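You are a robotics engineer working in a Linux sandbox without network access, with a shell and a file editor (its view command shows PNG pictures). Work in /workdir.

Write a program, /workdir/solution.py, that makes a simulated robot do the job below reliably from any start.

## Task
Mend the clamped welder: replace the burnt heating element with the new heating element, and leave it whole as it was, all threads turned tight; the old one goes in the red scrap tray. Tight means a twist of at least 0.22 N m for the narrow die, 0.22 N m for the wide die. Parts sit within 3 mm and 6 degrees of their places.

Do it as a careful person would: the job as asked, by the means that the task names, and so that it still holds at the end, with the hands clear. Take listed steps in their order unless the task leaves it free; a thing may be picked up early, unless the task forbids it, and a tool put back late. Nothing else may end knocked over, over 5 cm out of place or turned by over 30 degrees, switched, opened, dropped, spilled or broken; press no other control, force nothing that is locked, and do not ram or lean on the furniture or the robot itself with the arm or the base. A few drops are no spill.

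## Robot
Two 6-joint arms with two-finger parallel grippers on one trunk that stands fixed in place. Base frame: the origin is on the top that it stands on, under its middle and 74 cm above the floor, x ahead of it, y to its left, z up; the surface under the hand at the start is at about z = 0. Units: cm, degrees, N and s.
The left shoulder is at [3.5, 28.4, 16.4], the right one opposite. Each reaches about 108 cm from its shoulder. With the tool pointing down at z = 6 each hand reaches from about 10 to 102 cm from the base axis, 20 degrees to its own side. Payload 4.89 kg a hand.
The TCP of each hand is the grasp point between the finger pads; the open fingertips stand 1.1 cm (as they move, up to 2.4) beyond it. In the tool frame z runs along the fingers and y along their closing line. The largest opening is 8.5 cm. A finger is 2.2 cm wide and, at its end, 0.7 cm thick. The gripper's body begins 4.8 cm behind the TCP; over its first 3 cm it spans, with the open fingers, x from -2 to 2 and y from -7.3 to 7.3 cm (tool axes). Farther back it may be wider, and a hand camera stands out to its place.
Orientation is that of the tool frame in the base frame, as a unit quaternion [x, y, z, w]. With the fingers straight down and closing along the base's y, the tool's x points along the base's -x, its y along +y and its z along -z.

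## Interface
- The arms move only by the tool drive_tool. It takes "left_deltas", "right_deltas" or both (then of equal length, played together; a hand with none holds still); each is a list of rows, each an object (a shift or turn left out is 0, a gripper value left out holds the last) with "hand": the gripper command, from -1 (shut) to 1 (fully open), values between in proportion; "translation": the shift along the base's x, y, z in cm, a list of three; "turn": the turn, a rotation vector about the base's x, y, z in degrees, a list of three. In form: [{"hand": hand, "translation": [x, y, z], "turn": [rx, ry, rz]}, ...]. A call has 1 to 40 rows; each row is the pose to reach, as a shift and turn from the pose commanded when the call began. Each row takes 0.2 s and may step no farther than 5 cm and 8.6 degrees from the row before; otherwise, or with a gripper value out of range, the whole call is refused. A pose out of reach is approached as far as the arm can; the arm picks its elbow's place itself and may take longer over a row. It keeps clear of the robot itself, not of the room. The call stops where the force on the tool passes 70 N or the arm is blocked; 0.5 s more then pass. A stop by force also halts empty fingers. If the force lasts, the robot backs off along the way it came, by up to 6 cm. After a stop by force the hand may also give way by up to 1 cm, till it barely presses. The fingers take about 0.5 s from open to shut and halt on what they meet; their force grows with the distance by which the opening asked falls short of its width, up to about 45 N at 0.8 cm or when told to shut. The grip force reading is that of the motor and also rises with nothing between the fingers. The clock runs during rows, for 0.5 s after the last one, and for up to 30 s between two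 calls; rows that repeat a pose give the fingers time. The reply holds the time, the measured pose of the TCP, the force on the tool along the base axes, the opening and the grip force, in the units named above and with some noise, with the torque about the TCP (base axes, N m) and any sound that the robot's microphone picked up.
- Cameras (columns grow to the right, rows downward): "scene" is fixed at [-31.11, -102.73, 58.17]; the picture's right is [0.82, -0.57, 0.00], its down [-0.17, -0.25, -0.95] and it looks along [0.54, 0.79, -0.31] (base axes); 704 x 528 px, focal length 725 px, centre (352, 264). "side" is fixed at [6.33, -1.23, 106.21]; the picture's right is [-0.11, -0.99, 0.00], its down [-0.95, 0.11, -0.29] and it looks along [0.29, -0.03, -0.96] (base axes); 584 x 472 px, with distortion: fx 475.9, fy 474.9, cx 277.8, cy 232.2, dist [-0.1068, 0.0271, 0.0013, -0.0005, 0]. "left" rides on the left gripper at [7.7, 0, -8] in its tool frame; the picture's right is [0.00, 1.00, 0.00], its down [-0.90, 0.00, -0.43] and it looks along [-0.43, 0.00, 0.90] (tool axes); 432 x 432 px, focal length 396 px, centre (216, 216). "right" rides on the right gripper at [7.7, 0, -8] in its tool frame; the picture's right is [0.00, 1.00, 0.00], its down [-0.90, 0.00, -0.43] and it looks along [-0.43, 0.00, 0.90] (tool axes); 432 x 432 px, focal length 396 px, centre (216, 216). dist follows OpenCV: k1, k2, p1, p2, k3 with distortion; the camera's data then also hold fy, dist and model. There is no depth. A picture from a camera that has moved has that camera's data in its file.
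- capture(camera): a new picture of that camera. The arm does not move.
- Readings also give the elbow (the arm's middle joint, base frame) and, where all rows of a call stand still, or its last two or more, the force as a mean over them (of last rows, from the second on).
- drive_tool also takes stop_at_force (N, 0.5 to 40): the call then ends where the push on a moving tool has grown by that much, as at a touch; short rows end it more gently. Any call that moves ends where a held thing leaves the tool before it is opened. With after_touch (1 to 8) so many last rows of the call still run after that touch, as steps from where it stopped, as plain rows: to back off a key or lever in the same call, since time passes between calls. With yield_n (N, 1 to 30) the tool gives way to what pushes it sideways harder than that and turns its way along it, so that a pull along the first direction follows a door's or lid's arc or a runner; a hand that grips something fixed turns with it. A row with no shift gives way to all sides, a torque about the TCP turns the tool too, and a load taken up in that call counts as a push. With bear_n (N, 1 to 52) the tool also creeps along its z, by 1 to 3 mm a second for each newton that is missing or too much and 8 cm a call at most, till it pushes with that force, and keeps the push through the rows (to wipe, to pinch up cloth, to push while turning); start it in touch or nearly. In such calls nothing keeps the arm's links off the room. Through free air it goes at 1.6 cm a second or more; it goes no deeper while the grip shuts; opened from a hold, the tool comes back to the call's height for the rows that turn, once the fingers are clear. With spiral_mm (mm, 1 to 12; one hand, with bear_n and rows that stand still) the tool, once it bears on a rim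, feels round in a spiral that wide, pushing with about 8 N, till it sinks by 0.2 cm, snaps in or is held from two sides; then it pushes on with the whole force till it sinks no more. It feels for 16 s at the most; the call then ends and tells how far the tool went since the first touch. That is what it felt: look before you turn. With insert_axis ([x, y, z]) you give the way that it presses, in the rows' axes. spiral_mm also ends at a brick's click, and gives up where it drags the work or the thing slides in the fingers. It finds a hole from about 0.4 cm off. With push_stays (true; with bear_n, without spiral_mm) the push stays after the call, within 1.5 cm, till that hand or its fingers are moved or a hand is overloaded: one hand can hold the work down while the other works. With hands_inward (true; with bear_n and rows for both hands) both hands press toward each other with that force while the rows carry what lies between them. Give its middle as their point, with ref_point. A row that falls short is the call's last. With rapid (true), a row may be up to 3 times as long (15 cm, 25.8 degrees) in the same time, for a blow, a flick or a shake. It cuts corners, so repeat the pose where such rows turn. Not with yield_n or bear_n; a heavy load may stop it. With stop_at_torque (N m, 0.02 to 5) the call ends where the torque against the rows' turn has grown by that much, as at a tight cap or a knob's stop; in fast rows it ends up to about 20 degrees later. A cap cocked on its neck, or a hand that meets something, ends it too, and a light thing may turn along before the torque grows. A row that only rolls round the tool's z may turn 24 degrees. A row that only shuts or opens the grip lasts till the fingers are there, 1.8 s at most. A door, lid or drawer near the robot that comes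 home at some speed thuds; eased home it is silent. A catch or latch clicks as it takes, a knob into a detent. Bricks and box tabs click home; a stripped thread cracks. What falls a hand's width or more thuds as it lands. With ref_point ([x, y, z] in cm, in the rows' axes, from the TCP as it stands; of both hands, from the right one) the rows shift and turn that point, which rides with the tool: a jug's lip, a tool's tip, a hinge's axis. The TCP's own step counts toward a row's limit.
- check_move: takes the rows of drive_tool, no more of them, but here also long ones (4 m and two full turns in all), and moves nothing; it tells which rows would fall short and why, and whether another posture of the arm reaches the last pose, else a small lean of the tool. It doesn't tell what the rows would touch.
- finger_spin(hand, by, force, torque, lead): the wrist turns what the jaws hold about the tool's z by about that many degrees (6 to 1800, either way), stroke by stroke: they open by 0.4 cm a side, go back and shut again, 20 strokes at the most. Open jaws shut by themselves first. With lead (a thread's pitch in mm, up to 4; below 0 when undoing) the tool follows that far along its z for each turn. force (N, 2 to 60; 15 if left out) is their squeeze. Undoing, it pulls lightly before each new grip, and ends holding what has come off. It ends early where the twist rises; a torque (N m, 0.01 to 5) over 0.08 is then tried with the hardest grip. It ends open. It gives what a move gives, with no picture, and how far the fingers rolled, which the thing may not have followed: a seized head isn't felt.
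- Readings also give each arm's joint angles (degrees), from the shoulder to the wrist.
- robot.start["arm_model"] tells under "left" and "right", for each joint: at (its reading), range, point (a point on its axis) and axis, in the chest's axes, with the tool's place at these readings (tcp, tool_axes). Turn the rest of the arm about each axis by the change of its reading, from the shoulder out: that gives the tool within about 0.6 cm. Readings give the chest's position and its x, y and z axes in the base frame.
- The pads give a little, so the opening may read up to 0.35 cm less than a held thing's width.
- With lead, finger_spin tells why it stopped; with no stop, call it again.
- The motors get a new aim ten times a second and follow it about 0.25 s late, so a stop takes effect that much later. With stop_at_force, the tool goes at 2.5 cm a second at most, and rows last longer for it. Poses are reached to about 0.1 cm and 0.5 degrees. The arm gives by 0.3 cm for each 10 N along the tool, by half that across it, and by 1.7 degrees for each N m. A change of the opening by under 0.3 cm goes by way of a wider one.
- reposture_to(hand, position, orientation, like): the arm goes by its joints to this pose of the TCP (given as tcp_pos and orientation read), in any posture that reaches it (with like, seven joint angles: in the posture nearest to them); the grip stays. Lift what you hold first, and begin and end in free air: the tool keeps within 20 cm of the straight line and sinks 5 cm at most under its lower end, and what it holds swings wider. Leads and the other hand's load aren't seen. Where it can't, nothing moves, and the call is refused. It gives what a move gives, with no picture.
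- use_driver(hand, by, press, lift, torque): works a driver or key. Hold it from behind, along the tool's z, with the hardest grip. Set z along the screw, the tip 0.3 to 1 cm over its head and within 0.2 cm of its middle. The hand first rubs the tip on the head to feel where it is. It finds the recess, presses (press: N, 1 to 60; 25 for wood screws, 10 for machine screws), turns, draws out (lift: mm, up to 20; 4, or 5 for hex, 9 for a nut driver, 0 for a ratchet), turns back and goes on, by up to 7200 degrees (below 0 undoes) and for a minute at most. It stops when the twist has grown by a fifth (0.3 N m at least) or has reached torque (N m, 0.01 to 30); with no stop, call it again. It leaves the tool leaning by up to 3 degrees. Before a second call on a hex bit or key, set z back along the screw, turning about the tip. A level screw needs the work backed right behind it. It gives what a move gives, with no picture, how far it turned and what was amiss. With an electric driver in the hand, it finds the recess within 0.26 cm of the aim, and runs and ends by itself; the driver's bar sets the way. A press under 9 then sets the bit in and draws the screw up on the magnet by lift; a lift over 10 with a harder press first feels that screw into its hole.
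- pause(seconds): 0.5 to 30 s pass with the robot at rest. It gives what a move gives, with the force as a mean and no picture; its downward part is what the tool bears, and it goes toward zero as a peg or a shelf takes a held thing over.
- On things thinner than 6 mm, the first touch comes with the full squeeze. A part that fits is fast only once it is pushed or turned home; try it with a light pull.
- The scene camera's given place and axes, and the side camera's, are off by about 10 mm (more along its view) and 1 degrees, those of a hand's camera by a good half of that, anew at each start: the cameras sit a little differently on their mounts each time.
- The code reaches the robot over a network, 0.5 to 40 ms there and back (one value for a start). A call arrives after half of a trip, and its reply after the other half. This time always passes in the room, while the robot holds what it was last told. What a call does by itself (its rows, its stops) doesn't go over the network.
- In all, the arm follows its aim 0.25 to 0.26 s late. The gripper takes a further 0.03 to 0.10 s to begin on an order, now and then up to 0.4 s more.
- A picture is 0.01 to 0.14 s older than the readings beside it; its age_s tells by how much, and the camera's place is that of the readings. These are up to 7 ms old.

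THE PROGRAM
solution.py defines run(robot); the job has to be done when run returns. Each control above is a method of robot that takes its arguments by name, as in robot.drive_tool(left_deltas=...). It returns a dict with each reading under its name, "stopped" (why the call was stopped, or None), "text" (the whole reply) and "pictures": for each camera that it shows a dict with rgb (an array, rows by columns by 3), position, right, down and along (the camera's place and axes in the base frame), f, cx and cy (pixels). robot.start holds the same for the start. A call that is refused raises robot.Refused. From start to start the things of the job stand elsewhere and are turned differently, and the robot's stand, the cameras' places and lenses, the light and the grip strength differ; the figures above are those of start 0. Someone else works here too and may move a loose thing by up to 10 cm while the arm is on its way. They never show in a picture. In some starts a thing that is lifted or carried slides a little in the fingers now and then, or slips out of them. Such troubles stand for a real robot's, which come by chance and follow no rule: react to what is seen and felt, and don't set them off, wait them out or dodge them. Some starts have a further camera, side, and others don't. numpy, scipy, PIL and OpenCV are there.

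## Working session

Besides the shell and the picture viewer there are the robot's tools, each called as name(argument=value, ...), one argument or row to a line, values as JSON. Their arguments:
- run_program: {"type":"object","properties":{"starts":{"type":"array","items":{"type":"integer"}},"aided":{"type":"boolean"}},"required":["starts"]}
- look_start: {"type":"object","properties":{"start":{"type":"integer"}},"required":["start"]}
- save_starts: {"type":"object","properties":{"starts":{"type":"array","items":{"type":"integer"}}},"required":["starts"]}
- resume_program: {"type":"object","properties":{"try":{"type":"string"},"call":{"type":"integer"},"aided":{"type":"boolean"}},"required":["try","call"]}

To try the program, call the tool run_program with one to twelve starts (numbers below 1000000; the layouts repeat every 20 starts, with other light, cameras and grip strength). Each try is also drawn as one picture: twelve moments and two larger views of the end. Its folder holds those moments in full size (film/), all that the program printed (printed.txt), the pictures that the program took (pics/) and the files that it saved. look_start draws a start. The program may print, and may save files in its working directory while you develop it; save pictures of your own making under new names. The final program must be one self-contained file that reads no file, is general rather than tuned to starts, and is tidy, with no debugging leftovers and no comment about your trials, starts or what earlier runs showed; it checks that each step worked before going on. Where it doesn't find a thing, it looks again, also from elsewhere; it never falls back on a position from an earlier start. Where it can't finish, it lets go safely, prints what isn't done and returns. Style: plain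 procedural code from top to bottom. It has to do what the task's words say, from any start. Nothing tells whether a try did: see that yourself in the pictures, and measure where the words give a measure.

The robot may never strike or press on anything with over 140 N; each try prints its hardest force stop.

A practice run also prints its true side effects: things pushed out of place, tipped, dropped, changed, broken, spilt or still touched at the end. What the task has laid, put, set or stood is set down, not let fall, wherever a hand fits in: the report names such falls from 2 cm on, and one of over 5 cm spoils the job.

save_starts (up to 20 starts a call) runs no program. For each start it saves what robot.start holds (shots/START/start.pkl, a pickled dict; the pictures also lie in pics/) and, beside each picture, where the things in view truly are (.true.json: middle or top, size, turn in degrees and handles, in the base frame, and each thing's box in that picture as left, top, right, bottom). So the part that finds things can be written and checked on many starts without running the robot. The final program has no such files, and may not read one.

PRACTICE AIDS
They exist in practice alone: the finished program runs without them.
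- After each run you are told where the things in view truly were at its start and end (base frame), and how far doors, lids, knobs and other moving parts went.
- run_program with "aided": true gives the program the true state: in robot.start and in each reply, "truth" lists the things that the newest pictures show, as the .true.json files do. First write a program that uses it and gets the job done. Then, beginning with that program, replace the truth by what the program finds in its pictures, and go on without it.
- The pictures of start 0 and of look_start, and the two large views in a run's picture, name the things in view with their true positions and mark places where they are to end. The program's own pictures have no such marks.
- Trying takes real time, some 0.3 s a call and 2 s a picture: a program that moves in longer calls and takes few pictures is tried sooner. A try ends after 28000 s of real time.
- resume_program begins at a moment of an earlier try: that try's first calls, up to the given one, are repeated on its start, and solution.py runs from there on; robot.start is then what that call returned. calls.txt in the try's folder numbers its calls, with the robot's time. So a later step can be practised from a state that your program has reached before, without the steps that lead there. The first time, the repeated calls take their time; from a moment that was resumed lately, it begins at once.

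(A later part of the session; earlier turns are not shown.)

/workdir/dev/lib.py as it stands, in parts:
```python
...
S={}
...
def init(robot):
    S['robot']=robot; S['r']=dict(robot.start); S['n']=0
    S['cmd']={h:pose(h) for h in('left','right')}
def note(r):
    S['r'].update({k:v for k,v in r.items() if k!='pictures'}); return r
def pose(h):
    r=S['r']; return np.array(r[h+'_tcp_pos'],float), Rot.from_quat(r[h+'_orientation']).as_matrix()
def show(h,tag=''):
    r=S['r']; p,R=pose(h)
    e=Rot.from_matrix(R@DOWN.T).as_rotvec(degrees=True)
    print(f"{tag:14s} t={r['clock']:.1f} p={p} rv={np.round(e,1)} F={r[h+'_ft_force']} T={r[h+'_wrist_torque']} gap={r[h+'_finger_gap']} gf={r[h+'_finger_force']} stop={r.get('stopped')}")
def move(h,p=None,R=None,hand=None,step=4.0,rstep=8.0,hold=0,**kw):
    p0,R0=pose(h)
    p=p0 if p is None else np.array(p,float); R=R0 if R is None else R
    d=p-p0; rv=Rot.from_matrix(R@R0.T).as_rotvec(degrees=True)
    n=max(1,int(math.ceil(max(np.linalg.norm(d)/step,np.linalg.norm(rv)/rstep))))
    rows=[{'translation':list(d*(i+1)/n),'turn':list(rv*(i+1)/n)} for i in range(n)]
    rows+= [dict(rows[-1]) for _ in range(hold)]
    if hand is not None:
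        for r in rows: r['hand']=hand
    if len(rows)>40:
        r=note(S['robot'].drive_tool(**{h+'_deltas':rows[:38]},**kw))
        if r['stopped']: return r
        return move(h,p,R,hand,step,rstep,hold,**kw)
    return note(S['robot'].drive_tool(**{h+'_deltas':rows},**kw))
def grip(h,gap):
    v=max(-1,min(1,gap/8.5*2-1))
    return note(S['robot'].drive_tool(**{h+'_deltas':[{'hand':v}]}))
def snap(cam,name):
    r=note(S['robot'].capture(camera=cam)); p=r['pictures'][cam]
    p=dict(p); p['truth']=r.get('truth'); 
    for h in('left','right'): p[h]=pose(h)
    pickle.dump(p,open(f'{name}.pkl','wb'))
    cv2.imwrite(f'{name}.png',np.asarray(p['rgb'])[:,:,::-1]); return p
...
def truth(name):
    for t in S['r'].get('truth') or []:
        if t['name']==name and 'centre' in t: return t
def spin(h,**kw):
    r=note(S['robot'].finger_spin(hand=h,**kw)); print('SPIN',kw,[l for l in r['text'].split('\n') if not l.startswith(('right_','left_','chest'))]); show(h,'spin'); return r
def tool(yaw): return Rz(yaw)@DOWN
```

run_program(
  starts=[0],
  aided=true,
)

```text
start 0: the program ran to its end; ended at 69 s after 30 calls; force stops 0; side effects: none; picture: runs/003_start0/film.png
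truly, at the start (base frame, cm): new heating element middle [47.5, -4.2, 0.9], turned -87.0 degrees; upper half plate middle [38.2, -3.0, 4.8], turned -90.0 degrees; terminal guard middle [38.2, -14.1, 4.4], turned -90.0 degrees; narrow die middle [38.2, 1.0, 6.9], turned -90.0 degrees; wide die middle [38.2, -7.0, 7.2], turned -90.0 degrees; red scrap tray top [28.7, 21.5, 0.4], turned -90.0 degrees; leaflet middle [63.1, -2.0, 13.3], turned -90.0 degrees; red scrap tray middle [28.7, 21.5, 1.1], turned -90.0 degrees
truly, at the end (base frame, cm): new heating element middle [47.5, -4.2, 0.9], turned -87.0 degrees; upper half plate middle [38.2, -3.0, 4.8], turned -90.0 degrees; terminal guard middle [38.2, -14.1, 4.4], turned -90.0 degrees; narrow die middle [38.2, 1.0, 7.0], turned -90.0 degrees; wide die middle [38.2, -7.0, 7.2], turned -90.0 degrees; red scrap tray top [28.7, 21.5, 0.4], turned -90.0 degrees; red scrap tray middle [28.7, 21.5, 1.1], turned -90.0 degrees; leaflet middle [63.1, -2.0, 13.3], turned -90.0 degrees
1, 0.01] gap=0.0 gf=35.9 stop=stopped in row 9 (left hand): the force on the tool changed by as much as was asked; the commanded pose now lies on the row's line, as far along as the tool got
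clock: 39.6
left_tcp_pos: [24.05, -0.01, 2.39]
left_orientation: [0.0, 1.0, -0.002, 0.001]
left_ft_force: [0.4, 0.4, 0.9]
left_wrist_torque: [0.02, -0.01, 0.01]
left_finger_gap: 0.0
left_finger_force: 35.9
left_joint angles: [49.6, 13.4, 0.0, 129.3, 142.9, 89.9, 49.7]
left_elbow: [11.95, 33.96, 57.8]
right_tcp_pos: [57.99, -35.75, 34.92]
right_orientation: [0.0, 1.0, 0.0, 0.0]
right_ft_force: [-0.2, -0.3, -0.1]
right_wrist_torque: [-0.01, -0.01, -0.02]
right_finger_gap: 8.55
right_finger_force: 0.0
right_joint angles: [-8.0, 1.9, 0.0, 87.7, 89.6, 90.0, -8.0]
right_elbow: [7.37, -41.36, 59.15]
left joints allow a turn about the tool's z of: [220.0, -120.0]
chest position: [0.01, 0.0, 16.4]
chest axes: [[1.0, 0.0, 0.0], [0.0, 1.0, 0.0], [0.0, 0.0, 1.0]]
stopped in row 9 (left hand): the force on the tool changed by as much as was asked; the commanded pose now lies on the row's line, as far along as the tool got
at narrow      t=45.0 p=[38.25  1.07  8.4 ] rv=[ -0.   -0.4 -90. ] F=[-0.4, 0.4, 0.8] T=[-0.03, 0.01, 0.05] gap=6.02 gf=0.0 stop=None
SPIN {'by': -360, 'force': 30, 'lead': -1.0} ['clock: 69.3', 'fingers rolled: -360.0', 'strokes: 3']
spin           t=69.3 p=[38.21  0.99  8.51] rv=[ 0.   0.  90.1] F=[0.6, 0.4, -0.4] T=[0.03, 0.0, -0.01] gap=5.18 gf=0.1 stop=None
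[{'name': 'new heating element', 'centre': [47.5, -4.2, 0.9], 'size': [19.8, 4.8, 2.1], 'yaw': -87.0, 'tilt': 0, 'foot_top_z': [-0.1, 1.9]}, {'name': 'upper half plate', 'centre': [38.2, -3.0, 4.8], 'size': [17.0, 5.6, 1.2], 'yaw': -90.0, 'tilt': 0, 'foot_top_z': [4.2, 5.4]}, {'name': 'terminal guard', 'centre': [38.2, -14.1, 4.4], 'size': [4.6, 5.6, 3.7], 'yaw': -90.0, 'tilt': 0, 'foot_top_z': [2.6, 6.3]}, {'name': 'narrow die', 'centre': [38.2, 1.0, 7.0], 'size': [3.5, 3.5, 2.9], 'yaw': -90.0, 'tilt': 0, 'foot_top_z': [5.5, 8.4]}, {'name': 'wide die', 'centre': [38.2, -7.0, 7.2], 'size': [5.0, 5.0, 3.5], 'yaw': -90.0, 'tilt': 0, 'foot_top_z': [5.4, 8.9]}, {'name': 'red scrap tray', 'top': [28.7, 21.5, 0.4], 'size': [24.0, 9.0], 'yaw': -90.0}, {'name': 'red scrap tray', 'centre': [28.7, 21.5, 1.1], 'size': [25.0, 10.0, 2.2], 'yaw': -90.0, 'tilt': 0, 'foot_top_z': [0.0, 2.2]}, {'name': 'leaflet', 'centre': [63.1, -2.0, 13.3], 'size': [42.0, 19.3, 26.5], 'yaw': -90.0, 'tilt': 0, 'foot_top_z': [0.0, 26.5]}]
```

```bash
cd /workdir; head -16 runs/003_start0/printed.txt | cut -c1-150; tail -4 runs/003_start0/calls.txt
```

```text
gap8.5         t=4.8 p=[23.77 -0.1   3.55] rv=[0. 0. 0.] F=[1.4, -0.1, -0.3] T=[0.02, 0.0, 0.01] gap=8.53 gf=0.1 stop=None
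touch          t=9.0 p=[23.98 -0.09  1.06] rv=[0. 0. 0.] F=[0.3, 1.1, 1.1] T=[0.04, 0.0, 0.01] gap=8.53 gf=0.2 stop=stopped in row 18 (left hand): the
gap7.0         t=10.7 p=[24.03  0.1   3.42] rv=[0. 0. 0.] F=[0.0, 0.5, 0.1] T=[0.03, 0.01, 0.0] gap=7.05 gf=0.1 stop=None
touch          t=14.1 p=[2.40e+01 2.00e-02 1.62e+00] rv=[0. 0. 0.] F=[-0.2, 0.2, 0.5] T=[0.02, -0.01, 0.0] gap=7.05 gf=0.0 stop=stopped in row 15 (lef
gap5.6         t=16.0 p=[24.06  0.12  3.57] rv=[-0.1  0.   0. ] F=[-0.1, -0.2, 0.7] T=[0.01, -0.01, 0.02] gap=5.63 gf=0.1 stop=None
touch          t=19.0 p=[24.01 -0.07  1.97] rv=[-0.1  0.   0. ] F=[0.5, 0.8, 0.6] T=[0.0, 0.02, 0.02] gap=5.63 gf=0.1 stop=stopped in row 12 (left han
gap5.0         t=20.6 p=[23.91  0.09  3.54] rv=[-0.1  0.   0. ] F=[-0.7, 0.0, 0.3] T=[0.0, -0.01, 0.0] gap=5.05 gf=0.1 stop=None
touch          t=23.5 p=[ 2.40e+01 -2.00e-02  2.09e+00] rv=[-0.1  0.   0. ] F=[0.1, -0.2, 1.1] T=[0.03, -0.03, 0.05] gap=5.05 gf=0.1 stop=stopped in r
gap3.5         t=25.1 p=[23.94  0.13  3.55] rv=[-0.1  0.   0. ] F=[0.1, 0.2, 0.0] T=[-0.01, -0.03, -0.01] gap=3.52 gf=0.0 stop=None
touch          t=27.6 p=[24.02 -0.06  2.29] rv=[-0.1  0.   0. ] F=[0.4, -0.1, 0.8] T=[0.03, 0.0, -0.04] gap=3.52 gf=0.1 stop=stopped in row 10 (left h
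gap2.0         t=29.3 p=[23.97 -0.03  3.47] rv=[-0.1  0.   0. ] F=[0.4, -0.2, 0.5] T=[-0.01, -0.01, -0.01] gap=2.02 gf=0.1 stop=None
touch          t=31.6 p=[24.05  0.05  2.42] rv=[-0.1  0.   0. ] F=[0.6, 0.8, 0.6] T=[-0.01, 0.02, -0.02] gap=2.02 gf=0.0 stop=stopped in row 9 (left h
gap0.5         t=33.3 p=[2.398e+01 2.000e-02 3.560e+00] rv=[-0.2 -0.1  0. ] F=[0.6, 0.0, 0.9] T=[0.0, 0.0, 0.01] gap=0.48 gf=0.1 stop=None
touch          t=35.8 p=[23.96  0.    2.41] rv=[-0.2  0.   0. ] F=[0.9, -0.5, 0.3] T=[0.0, 0.02, 0.0] gap=0.48 gf=0.0 stop=stopped in row 10 (left han
gap0.0         t=37.2 p=[2.40e+01 2.00e-02 3.61e+00] rv=[-0.2 -0.1  0. ] F=[-0.3, -0.8, 0.0] T=[0.0, 0.04, 0.01] gap=0.0 gf=36.5 stop=None
touch          t=39.6 p=[ 2.405e+01 -1.000e-02  2.390e+00] rv=[-0.2 -0.1  0. ] F=[0.4, 0.4, 0.9] T=[0.02, -0.01, 0.01] gap=0.0 gf=35.9 stop=stopped in
27 43.6 s drive_tool
28 45.0 s drive_tool
29 69.3 s finger_spin
30 69.3 s capture
```

```bash
cd /workdir; sed -i 's/^S={}/S={}; np.set_printoptions(precision=2,suppress=True,linewidth=200)/; s/stop={r.get(.stopped.)}/stop={str(r.get("stopped"))[:30]}/' dev/lib.py; python3 - <<'E'
s=open('/workdir/dev/lib.py').read()
s=s.replace('''stop={str(r.get("stopped"))[:30]}''','''stop={str(r.get('stopped'))[:30]}''')
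s+='''
def tr(*names):
    for n in names:
        t=truth(n); print('   T',n,t and (t['centre'],t['yaw'],t['tilt'],t['foot_top_z'],t['size']))
def extra(r): return [l for l in r['text'].split('\\n') if not l.startswith(('right_','left_','chest','clock','left joints'))]
'''
open('/workdir/dev/lib.py','w').write(s)
E
cat > dev/e3.py <<'E'
def run(robot):
    init(robot)
    h='left'
    for i in range(5):
        r=spin(h,by=-720,force=30,lead=-1.0); tr('narrow die')
        if r['left_finger_gap']<3.6: break
    p,R=pose(h); move(h,p+[0,0,3],step=0.5); show(h,'lift'); snap(h,'n2'); tr('narrow die')
E
cat dev/lib.py dev/e3.py > solution.py
```

```text
(no output)
```

resume_program(
  try="runs/003_start0",
  call=30,
  aided=true,
)

```text
start 0: the program ran to its end; ended at 395 s after 7 calls; force stops 0; side effects: none; picture: runs/004_start0/film.png
truly, at the start (base frame, cm): new heating element middle [47.5, -4.2, 0.9], turned -87.0 degrees; upper half plate middle [38.2, -3.0, 4.8], turned -90.0 degrees; terminal guard middle [38.2, -14.1, 4.4], turned -90.0 degrees; narrow die middle [38.2, 1.0, 6.9], turned -90.0 degrees; wide die middle [38.2, -7.0, 7.2], turned -90.0 degrees; red scrap tray top [28.7, 21.5, 0.4], turned -90.0 degrees; leaflet middle [63.1, -2.0, 13.3], turned -90.0 degrees; red scrap tray middle [28.7, 21.5, 1.1], turned -90.0 degrees
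truly, at the end (base frame, cm): new heating element middle [47.5, -4.2, 0.9], turned -87.0 degrees; upper half plate middle [38.2, -3.0, 4.8], turned -90.0 degrees; terminal guard middle [38.2, -14.1, 4.4], turned -90.0 degrees; narrow die middle [38.2, 1.0, 7.6], turned -166.0 degrees; wide die middle [38.2, -7.0, 7.2], turned -90.0 degrees; red scrap tray top [28.7, 21.5, 0.4], turned -90.0 degrees; leaflet middle [63.1, -2.0, 13.3], turned -90.0 degrees; red scrap tray middle [28.7, 21.5, 1.1], turned -90.0 degrees
SPIN {'by': -720, 'force': 30, 'lead': -1.0} ['clock: 128.9', 'fingers rolled: -720.0', 'strokes: 5']
spin           t=128.9 p=[38.18  0.97  8.86] rv=[ 0.1 -0.5 89.6] F=[0.4, 0.1, -0.1] T=[0.02, -0.03, -0.01] gap=5.23 gf=0.1 stop=None
   T narrow die ([38.2, 1.0, 7.2], -90.0, 0, [5.8, 8.7], [3.5, 3.5, 2.9])
SPIN {'by': -720, 'force': 30, 'lead': -1.0} ['clock: 188.9', 'fingers rolled: -720.0', 'strokes: 5']
spin           t=188.9 p=[38.22  1.    9.13] rv=[ 0.5  0.3 90.2] F=[-0.6, -0.1, -0.1] T=[0.0, -0.01, -0.01] gap=5.23 gf=0.0 stop=None
   T narrow die ([38.2, 1.0, 7.5], -89.0, 0, [6.0, 8.9], [3.5, 3.5, 2.9])
SPIN {'by': -720, 'force': 30, 'lead': -1.0} ['clock: 260.0', 'fingers rolled: -619.0', 'strokes: 6']
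spin           t=260.0 p=[38.24  1.03  9.53] rv=[0.2 0.5 8.8] F=[-0.1, 0.4, -0.3] T=[-0.03, 0.01, 0.01] gap=5.28 gf=0.1 stop=None
   T narrow die ([38.2, 1.0, 7.6], 154.0, 0, [6.2, 9.1], [3.5, 3.5, 2.9])
SPIN {'by': -720, 'force': 30, 'lead': -1.0} ['clock: 331.1', 'fingers rolled: -720.0', 'strokes: 7']
spin           t=331.1 p=[38.24  1.    9.76] rv=[0.  0.8 5.8] F=[-1.1, 0.7, -0.2] T=[-0.01, 0.01, 0.0] gap=5.16 gf=0.0 stop=None
   T narrow die ([38.2, 1.0, 7.6], 156.0, 0, [6.2, 9.1], [3.5, 3.5, 2.9])
SPIN {'by': -720, 'force': 30, 'lead': -1.0} ['clock: 393.6', 'fingers rolled: -351.0', 'strokes: 8']
spin           t=393.6 p=[38.26  0.95  9.91] rv=[-0.2  0.3 -7.6] F=[0.7, -0.3, -0.3] T=[0.02, 0.03, 0.02] gap=5.23 gf=0.1 stop=None
   T narrow die ([38.2, 1.0, 7.6], -166.0, 0, [6.2, 9.1], [3.5, 3.5, 2.9])
lift           t=395.3 p=[38.27  1.03 12.98] rv=[-0.2  0.3 -7.6] F=[1.2, -0.2, 0.4] T=[0.0, 0.01, -0.01] gap=5.23 gf=0.0 stop=None
   T narrow die ([38.2, 1.0, 7.6], -166.0, 0, [6.2, 9.1], [3.5, 3.5, 2.9])
```

```bash
cd /workdir; cat runs/004_start0/calls.txt | tail -9; cat >> dev/lib.py <<'E'
def roll(h,deg,dz=0,step=24,**kw):
    n=int(math.ceil(abs(deg)/step))
    rows=[{'turn':[0,0,deg*(i+1)/n]} for i in range(n)]
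    if dz:
        for i,r in enumerate(rows): r['translation']=[0,0,dz*(i+1)/n]
    return note(S['robot'].drive_tool(**{h+'_deltas':rows},**kw))
def rel(h,d,n=1,hold=0,**kw):
    rows=[{'translation':list(np.array(d,float)*(i+1)/n)} for i in range(n)]
    rows+=[dict(rows[-1]) for _ in range(hold)]
    return note(S['robot'].drive_tool(**{h+'_deltas':rows},**kw))
E
cat > dev/e4.py <<'E'
def run(robot):
    init(robot)
    h='left'
    print(extra(robot.start), robot.start['stopped'], [k for k in robot.start])
    move(h,[38.2,1,9.0],tool(0),hold=1); r=grip(h,0); show(h,'grip'); tr('narrow die'); print(extra(r))
    for i in range(5):
        r=rel(h,[0,0,0.1],hold=3); show(h,'pull'); tr('narrow die'); print(extra(r))
    r=rel(h,[0,0,2],n=10,stop_at_force=10); show(h,'pull'); tr('narrow die'); print(extra(r))
    snap(h,'n3')
    for kw in [dict(dz=0.1),dict(dz=0.1,rapid=True),dict(bear_n=1)]:
        try:
            r=roll(h,48,**kw); show(h,str(kw))
        except robot.Refused as e: print('refused',kw,e)
E
cat dev/lib.py dev/e4.py > solution.py
```

```text
29 69.3 s finger_spin
30 69.3 s capture
31 128.9 s finger_spin
32 188.9 s finger_spin
33 260.0 s finger_spin
34 331.1 s finger_spin
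35 393.6 s finger_spin
36 395.3 s drive_tool
37 395.3 s capture
```

resume_program(
  try="runs/004_start0",
  call=33,
  aided=true,
)

```text
start 0: the program ran to its end; ended at 274 s after 12 calls; force stops 0; side effects: rp small is still touched; picture: runs/005_start0/film.png
truly, at the start (base frame, cm): new heating element middle [47.5, -4.2, 0.9], turned -87.0 degrees; upper half plate middle [38.2, -3.0, 4.8], turned -90.0 degrees; terminal guard middle [38.2, -14.1, 4.4], turned -90.0 degrees; narrow die middle [38.2, 1.0, 6.9], turned -90.0 degrees; wide die middle [38.2, -7.0, 7.2], turned -90.0 degrees; red scrap tray top [28.7, 21.5, 0.4], turned -90.0 degrees; leaflet middle [63.1, -2.0, 13.3], turned -90.0 degrees; red scrap tray middle [28.7, 21.5, 1.1], turned -90.0 degrees
truly, at the end (base frame, cm): new heating element middle [47.5, -4.2, 0.9], turned -87.0 degrees; upper half plate middle [38.2, -3.0, 4.8], turned -90.0 degrees; terminal guard middle [38.2, -14.1, 4.4], turned -90.0 degrees; narrow die middle [38.3, 1.1, 10.2], turned -67.0 degrees; wide die middle [38.2, -7.0, 7.2], turned -90.0 degrees; red scrap tray top [28.7, 21.5, 0.4], turned -90.0 degrees; leaflet middle [63.1, -2.0, 13.3], turned -90.0 degrees; red scrap tray middle [28.7, 21.5, 1.1], turned -90.0 degrees
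['fingers rolled: -619.0', 'strokes: 6'] None ['stopped', 'text', 'clock', 'left_tcp_pos', 'left_orientation', 'left_ft_force', 'left_mean force', 'left_wrist_torque', 'left_finger_gap', 'left_finger_force', 'left_joint angles', 'left_elbow', 'right_tcp_pos', 'right_orientation', 'right_ft_force', 'right_mean force', 'right_wrist_torque', 'right_finger_gap', 'right_finger_force', 'right_joint angles', 'right_elbow', 'chest position', 'chest axes', 'fingers rolled', 'strokes', 'truth', 'pictures', 'arm_model']
grip           t=262.1 p=[38.22  1.01  8.9 ] rv=[0. 0. 0.] F=[-0.8, 1.7, 0.0] T=[0.02, 0.02, -0.01] gap=3.46 gf=44.8 stop=None
   T narrow die ([38.2, 1.0, 7.6], 154.0, 0, [6.2, 9.1], [3.5, 3.5, 2.9])
[]
pull           t=263.4 p=[38.22  1.01  8.9 ] rv=[0. 0. 0.] F=[-2.5, 3.8, 0.0] T=[-0.04, -0.01, -0.02] gap=3.46 gf=44.4 stop=None
   T narrow die ([38.2, 1.0, 7.6], 154.0, 0, [6.2, 9.1], [3.5, 3.5, 2.9])
[]
pull           t=264.7 p=[38.23  0.98  9.19] rv=[0. 0. 0.] F=[-0.8, 0.3, -0.2] T=[0.0, 0.02, 0.01] gap=3.46 gf=44.7 stop=None
   T narrow die ([38.2, 1.0, 7.9], 154.0, 0, [6.4, 9.3], [3.5, 3.5, 2.9])
[]
pull           t=266.1 p=[38.24  0.96  9.26] rv=[0. 0. 0.] F=[-0.2, -0.2, -0.6] T=[0.0, 0.0, -0.01] gap=3.46 gf=44.7 stop=None
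   T narrow die ([38.2, 1.0, 7.9], 154.0, 0, [6.5, 9.4], [3.5, 3.5, 2.9])
[]
pull           t=267.4 p=[38.24  0.98  9.34] rv=[0. 0. 0.] F=[0.2, -1.1, -1.0] T=[-0.01, -0.01, 0.0] gap=3.46 gf=44.5 stop=None
   T narrow die ([38.2, 1.0, 8.0], 154.0, 0, [6.6, 9.5], [3.5, 3.5, 2.9])
[]
pull           t=268.7 p=[38.23  0.98  9.41] rv=[0. 0. 0.] F=[0.5, -0.2, -1.3] T=[0.05, -0.01, 0.01] gap=3.46 gf=44.8 stop=None
   T narrow die ([38.2, 1.0, 8.1], 154.0, 0, [6.6, 9.5], [3.5, 3.5, 2.9])
[]
pull           t=271.2 p=[38.24  0.95 11.4 ] rv=[0. 0. 0.] F=[0.2, 0.6, -0.4] T=[0.01, 0.02, 0.0] gap=3.46 gf=43.9 stop=None
   T narrow die ([38.2, 1.0, 10.1], 154.0, 0, [8.6, 11.6], [3.5, 3.5, 2.9])
[]
{'dz': 0.1}    t=272.2 p=[38.23  0.99 11.52] rv=[ 0.1  0.  48. ] F=[0.2, 0.4, -0.8] T=[0.0, 0.0, -0.01] gap=3.46 gf=44.8 stop=None
{'dz': 0.1, 'rapid': True} t=273.2 p=[38.22  1.01 11.6 ] rv=[ 0.1  0.  95.9] F=[-1.0, 0.0, -0.5] T=[0.0, 0.03, 0.02] gap=3.46 gf=44.3 stop=None
{'bear_n': 1}  t=274.2 p=[38.29  1.07 11.55] rv=[  0.1   0.1 138.5] F=[-0.2, -0.2, -1.3] T=[-0.02, -0.01, 0.06] gap=3.46 gf=45.1 stop=None
```

```bash
cd /workdir; python3 - <<'E'
import json
for i in range(20):
    t=json.load(open(f'shots/{i}/pics/000_scene.true.json'))['things']
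    print(i,[(x['centre'],x['yaw'],x['tilt'],x['foot_top_z']) for x in t if x['name'].startswith('new')])
E
python3 - <<'E'
s=open('/workdir/dev/lib.py').read()
a=s.index('def move('); b=s.index('def grip(')
s=s[:a]+'''def drive(h,rows,**kw):
    r=note(S['robot'].drive_tool(**{h+'_deltas':rows},**kw))
    p0,R0=S['cmd'][h]
    if r['stopped'] or 'bear_n' in kw or 'yield_n' in kw: S['cmd'][h]=pose(h)
    else:
        w=rows[-1]; S['cmd'][h]=(p0+np.array(w.get('translation',[0,0,0])),Rot.from_rotvec(w.get('turn',[0,0,0]),degrees=True).as_matrix()@R0)
    return r
def move(h,p=None,R=None,hand=None,step=4.0,rstep=8.0,hold=0,**kw):
    p0,R0=S['cmd'][h]
    p=p0 if p is None else np.array(p,float); R=R0 if R is None else R
    d=p-p0; rv=Rot.from_matrix(R@R0.T).as_rotvec(degrees=True)
    n=max(1,int(math.ceil(max(np.linalg.norm(d)/step,np.linalg.norm(rv)/rstep))))
    rows=[{'translation':list(d*(i+1)/n),'turn':list(rv*(i+1)/n)} for i in range(n)]
    rows+= [dict(rows[-1]) for _ in range(hold)]
    if hand is not None:
        for r in rows: r['hand']=hand
    if len(rows)>40:
        r=drive(h,rows[:36],**kw)
        if r['stopped']: return r
        return move(h,p,R,hand,step,rstep,hold,**kw)
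    return drive(h,rows,**kw)
'''+s[b:]
s=s.replace("return note(S['robot'].drive_tool(**{h+'_deltas':rows},**kw))","return drive(h,rows,**kw)")
s=s.replace("""p={p} rv=""","""p={p} e={p-S['cmd'][h][0]} rv=""")
open('/workdir/dev/lib.py','w').write(s)
E
cat > dev/e5.py <<'E'
def unscrew(h,name,xy,z,dia):
    move(h,[*xy,13],tool(-90),hand=(dia+1.5)/4.25-1)
    j=S['r']['left_joint angles'][6]
    print(S['r']['left_joint angles'], S['r'].get("left joints allow a turn about the tool's z of"))
    roll(h,-100 ); print(S['r']['left_joint angles'], S['r'].get("left joints allow a turn about the tool's z of"))
    move(h,[*xy,z],hold=3); show(h,'at')
    for i in range(9):
        grip(h,0); show(h,'grip')
        r=roll(h,288,dz=0.1); show(h,'turned'); tr(name); print(extra(r),S['r']['left_joint angles'][6])
        z0=pose(h)[0][2]
        r=rel(h,[0,0,0.25],hold=3); show(h,'pull'); print(r.get('left_mean force'))
        if r['left_ft_force'][2]>-3: break
        rel(h,[0,0,-0.25]); grip(h,dia+1.0)
        roll(h,-288)
    move(h,[*xy,14],step=1); show(h,'up'); snap(h,name[:4]+'_held'); tr(name)
def put(h,name,xy,z,gap,R=None):
    p,_=S['cmd'][h]
    move(h,[*xy,p[2]],R); move(h,[*xy,z+0.6],hold=1); show(h,'over')
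    move(h,[*xy,z-1],step=0.1,stop_at_force=3); show(h,'down'); tr(name)
    grip(h,gap); move(h,[*xy,14]); tr(name)
def run(robot):
    init(robot)
    move('right',[45,-55,38])
    h='left'
    move(h,[33,10,25])
    for p in [[30,0,20],[38,-10,15],[25,-15,10],[30,5,15]]:
        move(h,p); show(h,'nohold'); move(h,hold=2); show(h,'hold'); move(h,hold=4); show(h,'hold')
    unscrew(h,'narrow die',[38.2,1],8.5,3.5)
    put(h,'narrow die',[18,4],8.6-6.2,5.5,tool(0))
    unscrew(h,'wide die',[38.2,-7],8.5,5.0)
    put(h,'wide die',[18,-8],8.6-6.2,7,tool(0))
E
cat dev/lib.py dev/e5.py > solution.py
```

```text
0 [([47.5, -4.2, 0.9], -87.0, 0, [-0.1, 1.9])]
1 [([46.0, 13.9, 1.2], -84.0, 5, [-0.1, 2.5])]
2 [([44.0, 18.2, 1.8], -95.0, 23, [-0.1, 3.8])]
3 [([43.1, 31.1, 2.1], 84.0, 16, [-0.3, 4.4])]
4 [([42.6, 16.8, 1.9], 68.0, 20, [-0.2, 3.9])]
5 [([45.5, 32.1, 1.8], -72.0, 12, [-0.3, 4.0])]
6 [([41.9, 20.6, 1.7], 109.0, 24, [-0.4, 3.7])]
7 [([39.3, 25.8, 1.8], -179.0, 7, [-0.3, 3.9])]
8 [([35.7, 26.7, 2.5], -90.0, 0, [1.5, 3.5])]
9 [([40.7, 22.8, 1.8], -115.0, 6, [-0.2, 3.8])]
10 [([43.9, 27.1, 2.0], -64.0, 6, [-0.2, 4.1])]
11 [([45.0, 28.5, 1.7], -143.0, 18, [-0.4, 3.9])]
12 [([43.6, 21.9, 2.5], 72.0, 19, [-0.3, 5.2])]
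13 [([46.8, 21.7, 0.9], -97.0, 0, [-0.1, 1.9])]
14 [([42.1, 13.8, 2.0], -103.0, 20, [-0.3, 4.4])]
15 [([45.5, 12.0, 1.3], -99.0, 9, [-0.3, 3.0])]
16 [([47.5, 30.8, 0.9], 87.0, 0, [-0.1, 1.9])]
17 [([43.9, 27.1, 2.4], 70.0, 18, [-0.3, 5.1])]
18 [([40.7, 21.7, 2.5], -90.0, 0, [1.5, 3.5])]
19 [([44.6, 31.1, 1.7], -115.0, 18, [-0.4, 3.8])]
```

run_program(
  starts=[0],
  aided=true,
)

```text
start 0: the program ran to its end; ended at 184 s after 112 calls; force stops 5, the hardest at 80 N; side effects: rp large is still touched; picture: runs/006_start0/film.png
truly, at the start (base frame, cm): new heating element middle [47.5, -4.2, 0.9], turned -87.0 degrees; upper half plate middle [38.2, -3.0, 4.8], turned -90.0 degrees; terminal guard middle [38.2, -14.1, 4.4], turned -90.0 degrees; narrow die middle [38.2, 1.0, 6.9], turned -90.0 degrees; wide die middle [38.2, -7.0, 7.2], turned -90.0 degrees; red scrap tray top [28.7, 21.5, 0.4], turned -90.0 degrees; leaflet middle [63.1, -2.0, 13.3], turned -90.0 degrees; red scrap tray middle [28.7, 21.5, 1.1], turned -90.0 degrees
truly, at the end (base frame, cm): new heating element middle [47.5, -4.2, 0.9], turned -87.0 degrees; upper half plate middle [38.2, -3.0, 4.8], turned -90.0 degrees; terminal guard middle [38.2, -14.1, 4.4], turned -90.0 degrees; narrow die middle [18.1, 4.0, 1.5], turned -43.0 degrees; wide die middle [38.2, -7.0, 7.8], turned -167.0 degrees; red scrap tray top [28.7, 21.5, 0.4], turned -90.0 degrees; leaflet middle [63.1, -2.0, 13.3], turned -90.0 degrees; red scrap tray middle [28.7, 21.5, 1.1], turned -90.0 degrees
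  0.  ] rv=[  0.5  -0.2 170. ] F=[0.6, -1.2, 0.7] T=[-0.06, 0.07, -0.01] gap=4.94 gf=44.9 stop=None
turned         t=156.1 p=[38.2  -7.09  8.89] e=[ 0.   -0.09 -0.01] rv=[ 0.1 -0.3 98.1] F=[0.4, 0.1, 1.2] T=[0.04, -0.05, 0.04] gap=4.94 gf=43.7 stop=None
   T wide die ([38.2, -7.0, 7.6], -16.0, 0, [5.8, 9.3], [5.0, 5.0, 3.5])
['stops so far: 1, the hardest at 70 N'] 141.7
pull           t=157.4 p=[38.2  -7.09  8.9 ] e=[ 0.   -0.09 -0.25] rv=[ 0.1 -0.3 98. ] F=[0.2, -0.1, -6.0] T=[-0.04, -0.01, 0.0] gap=4.94 gf=44.5 stop=None
[0.66, -0.56, -5.56]
grip           t=163.5 p=[38.34 -7.01  8.88] e=[ 0.14 -0.01 -0.02] rv=[  0.2   0.5 170. ] F=[0.2, -0.3, -0.6] T=[-0.03, 0.01, 0.04] gap=4.95 gf=45.0 stop=None
turned         t=166.4 p=[38.24 -7.14  9.  ] e=[ 0.04 -0.14  0.  ] rv=[ 0.1  0.4 98.2] F=[1.1, -5.0, -0.5] T=[0.02, 0.0, -0.01] gap=4.95 gf=44.2 stop=None
   T wide die ([38.2, -7.0, 7.7], -88.0, 0, [5.9, 9.4], [5.0, 5.0, 3.5])
['stops so far: 1, the hardest at 70 N'] 141.6
pull           t=167.7 p=[38.24 -7.14  9.  ] e=[ 0.04 -0.14 -0.25] rv=[ 0.1  0.3 98.2] F=[1.3, -5.6, -5.9] T=[0.01, 0.0, 0.0] gap=4.95 gf=44.4 stop=None
[2.02, -5.51, -5.72]
grip           t=173.9 p=[38.25 -6.99  9.04] e=[0.05 0.01 0.04] rv=[  0.5   0.  170.1] F=[0.0, 1.2, 2.0] T=[0.03, 0.0, 0.03] gap=4.87 gf=45.0 stop=None
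turned         t=177.0 p=[38.2  -7.04  9.15] e=[ 0.   -0.04  0.05] rv=[ 0.1 -0.3 98.2] F=[-1.4, 0.6, 2.6] T=[0.0, 0.04, -0.04] gap=4.87 gf=43.1 stop=None
   T wide die ([38.2, -7.0, 7.8], -159.0, 0, [6.0, 9.5], [5.0, 5.0, 3.5])
['stops so far: 1, the hardest at 70 N'] 141.8
pull           t=178.3 p=[38.2  -7.04  9.15] e=[ 0.   -0.04 -0.2 ] rv=[ 0.1 -0.3 98.1] F=[-0.5, 1.0, -2.4] T=[-0.04, 0.0, 0.08] gap=4.87 gf=43.2 stop=None
[0.28, -0.28, -2.82]
up             t=179.4 p=[38.21 -6.98  9.34] e=[0. 0. 0.] rv=[ 0.5 -0.3 98.1] F=[0.6, -0.4, -1.3] T=[0.0, -0.01, 0.0] gap=4.84 gf=42.9 stop=stopped in row 3 (left hand): 
   T wide die ([38.2, -7.0, 7.8], -157.0, 0, [6.0, 9.5], [5.0, 5.0, 3.5])
over           t=181.5 p=[38.15 -6.98  9.28] e=[0. 0. 0.] rv=[-1.1 -1.6 88. ] F=[3.9, -0.6, -1.4] T=[0.01, 0.31, 0.04] gap=4.87 gf=44.2 stop=stopped in row 3 (left hand): 
down           t=182.1 p=[38.16 -6.98  9.3 ] e=[0. 0. 0.] rv=[-0.9 -1.5 88. ] F=[2.6, -0.2, -0.8] T=[0.02, 0.08, -0.03] gap=4.84 gf=43.7 stop=stopped in row 1 (left hand): 
   T wide die ([38.2, -7.0, 7.8], -167.0, 0, [6.0, 9.5], [5.0, 5.0, 3.5])
   T wide die ([38.2, -7.0, 7.8], -167.0, 0, [6.0, 9.5], [5.0, 5.0, 3.5])
```

```bash
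cd /workdir; cut -c1-170 runs/006_start0/printed.txt | head -60
```

```text
nohold         t=4.8 p=[30.07 -0.14 20.02] e=[ 0.07 -0.14  0.02] rv=[0.3 0.  0. ] F=[-0.9, 0.0, -0.1] T=[-0.01, 0.01, 0.01] gap=8.53 gf=0.0 stop=None
hold           t=6.0 p=[30.09 -0.11 20.04] e=[ 0.09 -0.11  0.04] rv=[0. 0. 0.] F=[0.0, -0.7, 0.7] T=[-0.01, 0.0, 0.01] gap=8.53 gf=0.0 stop=None
hold           t=7.5 p=[30.09 -0.11 20.04] e=[ 0.09 -0.11  0.04] rv=[0. 0. 0.] F=[-0.3, 0.1, 0.0] T=[-0.02, 0.03, 0.03] gap=8.53 gf=0.0 stop=None
nohold         t=8.8 p=[ 38.15 -10.02  14.78] e=[ 0.15 -0.02 -0.22] rv=[0.2 0.1 0. ] F=[-0.2, 0.1, 0.1] T=[0.0, -0.01, 0.0] gap=8.53 gf=0.0 stop=None
hold           t=9.9 p=[38.14 -9.96 14.8 ] e=[ 0.14  0.04 -0.2 ] rv=[0. 0. 0.] F=[0.3, 0.7, -0.3] T=[0.0, 0.02, 0.03] gap=8.53 gf=0.1 stop=None
hold           t=11.5 p=[38.14 -9.96 14.79] e=[ 0.14  0.04 -0.21] rv=[0. 0. 0.] F=[-0.2, -0.8, 0.4] T=[-0.01, 0.01, 0.0] gap=8.53 gf=0.0 stop=None
nohold         t=12.8 p=[ 25.   -14.94   9.8 ] e=[ 0.    0.06 -0.2 ] rv=[ 0.1 -0.2  0. ] F=[0.5, 0.1, 0.3] T=[0.02, 0.0, -0.06] gap=8.53 gf=0.1 stop=None
hold           t=13.9 p=[ 25.05 -14.92   9.84] e=[ 0.05  0.08 -0.16] rv=[0. 0. 0.] F=[-1.2, 0.0, 0.1] T=[-0.03, 0.0, 0.01] gap=8.53 gf=0.1 stop=None
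hold           t=15.5 p=[ 25.05 -14.92   9.83] e=[ 0.05  0.08 -0.17] rv=[0. 0. 0.] F=[1.2, -0.3, -0.2] T=[0.0, 0.0, 0.0] gap=8.53 gf=0.1 stop=None
nohold         t=17.2 p=[29.91  5.12 14.93] e=[-0.09  0.12 -0.07] rv=[-0.3  0.   0. ] F=[0.2, 1.1, -0.2] T=[-0.01, -0.03, -0.02] gap=8.53 gf=0.1 stop=None
hold           t=18.3 p=[29.91  5.08 14.92] e=[-0.09  0.08 -0.08] rv=[0. 0. 0.] F=[0.0, -0.5, -0.8] T=[-0.01, 0.01, 0.0] gap=8.53 gf=0.0 stop=None
hold           t=19.9 p=[29.91  5.08 14.92] e=[-0.09  0.08 -0.08] rv=[0. 0. 0.] F=[-0.1, 0.6, 0.6] T=[-0.03, 0.03, 0.0] gap=8.53 gf=0.0 stop=None
[37.0, 9.9, 0.0, 112.6, 122.5, 90.1, -53.2] [120.0, -220.0]
[36.9, 10.0, 0.0, 112.6, 122.5, 90.0, -153.4] [20.0, -320.0]
at             t=25.9 p=[38.12  0.94  8.36] e=[-0.08 -0.06 -0.14] rv=[  0.   0. 170.] F=[-0.2, -0.3, -0.9] T=[-0.03, 0.01, -0.01] gap=5.04 gf=0.1 stop=None
grip           t=27.2 p=[38.16  1.02  8.37] e=[-0.04  0.02 -0.13] rv=[  0.    0.  169.9] F=[0.0, 2.8, 1.3] T=[0.01, -0.01, -0.04] gap=3.44 gf=44.8 stop=None
turned         t=30.1 p=[38.2   1.06  8.49] e=[ 0.    0.06 -0.11] rv=[ 0.3 -0.1 98.4] F=[-3.2, 2.4, -3.3] T=[0.01, -0.04, -0.03] gap=3.44 gf=44.5 stop=None
   T narrow die ([38.2, 1.0, 7.0], -161.0, 0, [5.5, 8.4], [3.5, 3.5, 2.9])
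[] 135.3
pull           t=31.4 p=[38.2   1.05  8.49] e=[ 0.    0.05 -0.36] rv=[ 0.4 -0.1 98.2] F=[-1.8, 1.8, -9.4] T=[0.03, 0.02, -0.01] gap=3.44 gf=44.8 stop=None
[-2.49, 1.35, -9.3]
grip           t=38.3 p=[38.24  1.01  8.62] e=[0.04 0.01 0.02] rv=[  0.    0.  169.7] F=[-1.3, -3.0, 0.3] T=[0.03, 0.01, 0.0] gap=3.5 gf=45.0 stop=None
turned         t=41.2 p=[38.22  0.99  8.74] e=[ 0.02 -0.01  0.04] rv=[-0.1  0.1 98.1] F=[-1.5, -3.5, 0.6] T=[0.06, 0.02, 0.0] gap=3.5 gf=44.8 stop=None
   T narrow die ([38.2, 1.0, 7.1], 127.0, 0, [5.6, 8.5], [3.5, 3.5, 2.9])
[] 135.0
pull           t=42.6 p=[38.22  0.99  8.74] e=[ 0.02 -0.01 -0.21] rv=[-0.1  0.1 98.2] F=[-0.7, -4.8, -5.9] T=[0.0, 0.01, 0.01] gap=3.5 gf=44.2 stop=None
[-0.7, -4.03, -5.02]
grip           t=49.0 p=[38.26  1.01  8.75] e=[0.06 0.01 0.05] rv=[  0.2   0.  170. ] F=[0.9, -0.3, -0.3] T=[-0.1, 0.16, 0.0] gap=3.4 gf=44.8 stop=None
turned         t=52.0 p=[38.22  0.95  8.83] e=[ 0.02 -0.05  0.03] rv=[ 0.   0.  98.1] F=[-1.1, 0.7, 3.1] T=[0.04, 0.0, 0.0] gap=3.4 gf=44.5 stop=None
   T narrow die ([38.2, 1.0, 7.2], 55.0, 0, [5.7, 8.6], [3.5, 3.5, 2.9])
[] 135.1
pull           t=53.3 p=[38.22  0.95  8.83] e=[ 0.02 -0.05 -0.22] rv=[ 0.   0.  97.9] F=[1.2, 0.0, -7.6] T=[0.01, -0.01, 0.05] gap=3.4 gf=44.1 stop=None
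[0.41, -0.35, -5.67]
grip           t=58.8 p=[38.22  1.01  8.77] e=[ 0.02  0.01 -0.03] rv=[  0.2   0.2 169.8] F=[0.3, -0.1, -0.4] T=[-0.02, 0.0, 0.04] gap=3.46 gf=44.9 stop=None
turned         t=61.8 p=[38.21  0.98  8.88] e=[ 0.01 -0.02 -0.02] rv=[ 0.1  0.1 97.9] F=[-0.7, 1.2, 0.2] T=[0.04, 0.03, -0.02] gap=3.46 gf=44.6 stop=None
   T narrow die ([38.2, 1.0, 7.3], -17.0, 0, [5.8, 8.7], [3.5, 3.5, 2.9])
[] 134.9
pull           t=63.1 p=[38.22  0.99  8.88] e=[ 0.02 -0.01 -0.27] rv=[ 0.1  0.1 97.9] F=[-0.1, -1.0, -6.0] T=[-0.01, 0.0, 0.01] gap=3.46 gf=44.9 stop=None
[0.69, -0.47, -6.1]
grip           t=68.7 p=[38.27  0.97  8.99] e=[ 0.07 -0.03  0.09] rv=[  0.3   0.2 170. ] F=[-0.3, -1.2, 0.4] T=[0.01, -0.01, 0.02] gap=3.5 gf=44.6 stop=None
turned         t=71.6 p=[38.2   0.94  9.09] e=[ 0.   -0.06  0.09] rv=[ 0.   0.1 98.2] F=[-1.8, -2.8, 2.5] T=[-0.04, 0.03, -0.03] gap=3.5 gf=44.3 stop=None
   T narrow die ([38.2, 1.0, 7.4], -89.0, 0, [5.9, 8.8], [3.5, 3.5, 2.9])
[] 135.1
pull           t=73.0 p=[38.2   0.94  9.1 ] e=[ 0.   -0.06 -0.15] rv=[-0.1  0.1 98.2] F=[1.7, -6.3, -3.0] T=[-0.07, -0.03, -0.01] gap=3.5 gf=44.8 stop=None
[1.84, -5.39, -3.15]
grip           t=79.4 p=[38.25  0.99  8.96] e=[ 0.05 -0.01 -0.04] rv=[  0.3   0.2 170. ] F=[0.4, 0.8, 0.1] T=[-0.02, -0.01, -0.03] gap=3.39 gf=44.4 stop=None
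turned         t=82.3 p=[38.2   0.93  9.06] e=[ 0.   -0.07 -0.04] rv=[ 0.1 -0.1 97.9] F=[0.7, -0.4, -2.7] T=[-0.04, 0.01, 0.05] gap=3.39 gf=43.9 stop=None
   T narrow die ([38.2, 1.0, 7.5], -160.0, 0, [6.0, 8.9], [3.5, 3.5, 2.9])
[] 135.0
pull           t=83.7 p=[38.2   0.93  9.06] e=[ 0.   -0.07 -0.29] rv=[ 0.1  0.  97.9] F=[0.7, -0.4, -9.1] T=[-0.01, -0.04, 0.04] gap=3.39 gf=44.5 stop=None
[0.75, -0.77, -9.2]
grip           t=89.7 p=[38.23  0.99  9.17] e=[ 0.03 -0.01  0.07] rv=[  0.3   0.  169.9] F=[0.6, -0.1, 1.9] T=[0.03, 0.0, -0.03] gap=3.5 gf=45.0 stop=None
turned         t=92.7 p=[38.18  0.96  9.29] e=[-0.02 -0.04  0.09] rv=[-0.1  0.1 98.1] F=[2.5, -1.3, 3.3] T=[0.03, 0.07, -0.03] gap=3.5 gf=44.8 stop=None
   T narrow die ([38.2, 1.0, 7.6], 128.0, 0, [6.1, 9.0], [3.5, 3.5, 2.9])
[] 135.1
pull           t=94.0 p=[38.19  0.96  9.29] e=[-0.01 -0.04 -0.16] rv=[-0.1  0.1 98.2] F=[-0.5, -4.0, -4.3] T=[-0.04, -0.02, 0.0] gap=3.5 gf=44.7 stop=None
[-0.33, -3.6, -4.51]
grip           t=100.0 p=[38.2   1.    9.35] e=[0.   0.   0.15] rv=[  0.2   0.  169.9] F=[0.6, -0.2, 3.2] T=[0.02, 0.03, -0.02] gap=3.39 gf=44.6 stop=None
turned         t=103.0 p=[38.23  0.97  9.38] e=[ 0.03 -0.03  0.08] rv=[ 0.1 -0.1 97.9] F=[-0.7, -0.6, 3.6] T=[0.01, -0.02, -0.01] gap=3.39 gf=43.9 stop=None
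   T narrow die ([38.2, 1.0, 7.6], 55.0, 0, [6.2, 9.1], [3.5, 3.5, 2.9])
```

```bash
cd /workdir; cut -c1-170 runs/006_start0/printed.txt | sed -n '61,82p'; grep -n "" runs/006_start0/calls.txt | sed -n '60,82p' | tr '\n' ' '
```

```text
[] 134.9
pull           t=104.3 p=[38.23  0.97  9.48] e=[ 0.03 -0.03 -0.07] rv=[ 0.1 -0.1 98. ] F=[0.0, 0.7, -0.9] T=[0.02, 0.0, -0.01] gap=3.39 gf=44.7 stop=None
[-0.08, -0.15, -0.48]
up             t=105.8 p=[38.21  1.   13.86] e=[ 0.01  0.   -0.14] rv=[ 0.1  0.  98. ] F=[-0.2, 0.5, -1.0] T=[-0.01, -0.01, 0.0] gap=3.39 gf=43.9 stop=None
   T narrow die ([38.2, 1.0, 12.1], 55.0, 0, [10.6, 13.5], [3.5, 3.5, 2.9])
over           t=110.4 p=[18.1   4.04  3.25] e=[0. 0. 0.] rv=[0.  0.5 0.1] F=[-0.1, -0.4, -0.1] T=[0.0, -0.03, 0.01] gap=3.39 gf=44.0 stop=stopped in row 4 (left hand): 
down           t=111.4 p=[18.1   4.04  3.25] e=[0. 0. 0.] rv=[0.  0.5 0.1] F=[-0.2, 0.0, 0.1] T=[0.02, -0.01, -0.02] gap=3.39 gf=44.7 stop=stopped in row 3 (left hand): 
   T narrow die ([18.1, 4.0, 1.5], -43.0, 0, [0.0, 2.9], [3.5, 3.5, 2.9])
   T narrow die ([18.1, 4.0, 1.5], -43.0, 0, [0.0, 2.9], [3.5, 3.5, 2.9])
[43.5, 18.2, 0.0, 102.1, 120.5, 90.0, -46.7] [120.0, -220.0]
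[43.3, 18.1, 0.0, 101.9, 119.9, 89.7, -147.0] [20.0, -320.0]
at             t=119.5 p=[38.31 -7.    8.34] e=[ 0.11  0.   -0.16] rv=[  0.5   0.2 170. ] F=[0.2, 0.1, -0.2] T=[-0.01, 0.0, -0.02] gap=6.47 gf=0.0 stop=None
grip           t=120.9 p=[38.31 -7.03  8.42] e=[ 0.11 -0.03 -0.08] rv=[  0.5   0.2 170. ] F=[0.4, 0.8, 0.2] T=[-0.05, -0.03, 0.03] gap=4.9 gf=44.0 stop=None
turned         t=123.9 p=[38.22 -7.08  8.51] e=[ 0.02 -0.08 -0.09] rv=[ 0.1  0.1 98.3] F=[-3.4, -2.0, 1.6] T=[0.01, 0.08, -0.02] gap=4.9 gf=44.0 stop=None
   T wide die ([38.2, -7.0, 7.3], -161.0, 0, [5.5, 9.0], [5.0, 5.0, 3.5])
['stops so far: 1, the hardest at 70 N'] 141.8
pull           t=125.2 p=[38.22 -7.07  8.52] e=[ 0.02 -0.07 -0.33] rv=[ 0.   0.1 98.3] F=[1.7, -6.5, -7.9] T=[-0.05, -0.01, 0.03] gap=4.9 gf=43.6 stop=None
[2.54, -6.16, -8.12]
grip           t=131.7 p=[38.27 -7.    8.57] e=[ 0.07  0.   -0.03] rv=[  0.7   0.  170. ] F=[0.3, 0.2, -0.6] T=[-0.13, -0.11, -0.07] gap=5.01 gf=44.3 stop=None
turned         t=134.6 p=[38.2  -7.06  8.7 ] e=[ 0.   -0.06  0.  ] rv=[ 0.1  0.1 98.2] F=[-1.5, -2.9, 0.5] T=[-0.06, -0.02, -0.06] gap=5.01 gf=44.1 stop=None
   T wide die ([38.2, -7.0, 7.4], 128.0, 0, [5.6, 9.1], [5.0, 5.0, 3.5])
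['stops so far: 1, the hardest at 70 N'] 141.6
60:60 100.0 s drive_tool 61:61 103.0 s drive_tool 62:62 104.3 s drive_tool 63:63 105.8 s drive_tool 64:64 105.8 s capture 65:65 109.0 s drive_tool 66:66 110.4 s drive_tool 67:67 111.4 s drive_tool 68:68 112.4 s drive_tool 69:69 113.5 s drive_tool 70:70 116.4 s drive_tool 71:71 118.0 s drive_tool 72:72 119.5 s drive_tool 73:73 120.9 s drive_tool 74:74 123.9 s drive_tool 75:75 125.2 s drive_tool 76:76 125.9 s drive_tool 77:77 127.3 s drive_tool 78:78 130.2 s drive_tool 79:79 131.7 s drive_tool 80:80 134.6 s drive_tool 81:81 135.9 s drive_tool 82:82 136.7 s drive_tool 
```

```bash
cd /workdir; cat > dev/e6.py <<'E'
def run(robot):
    init(robot)
    h='left'
    def ee():
        p,R=pose(h); c=S['cmd'][h]
        return f"{p} e={p-c[0]} re={Rot.from_matrix(R@c[1].T).as_rotvec(degrees=True)}"
    move(h,[33,0,20],tool(-90),hold=2); print(ee())
    for d in [[.05,0,0]]*4+[[-.05,0,0]]*4+[[0,.2,0]]*3+[[0,0,-.3]]*3+[[0,0,-.5]]*3+[[0,0,-1]]*3+[[0,0,-2]]*2:
        rel(h,d,hold=1); print(d,ee())
    for n in (10,20,20):
        rel(h,[0,0,2 if n==10 else -2],n=n,hold=1); print('slow',n,ee())
    for tgt in ([38,-3,14],[25,5,10],[30,-15,12]):
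        move(h,tgt,hold=1); print('tgt',ee())
        for i in range(3):
            p,R=pose(h); rel(h,np.array(tgt)-p,hold=1); print('  corr',ee())
    for i in range(3):
        rel(h,[0,0,-0.6],n=6,stop_at_force=5); print('saf',ee())
    for i in range(3):
        rel(h,[0,0,-1.5],n=15,stop_at_force=5); print('saf',ee())
E
cat dev/lib.py dev/e6.py > solution.py
```

```text
(no output)
```

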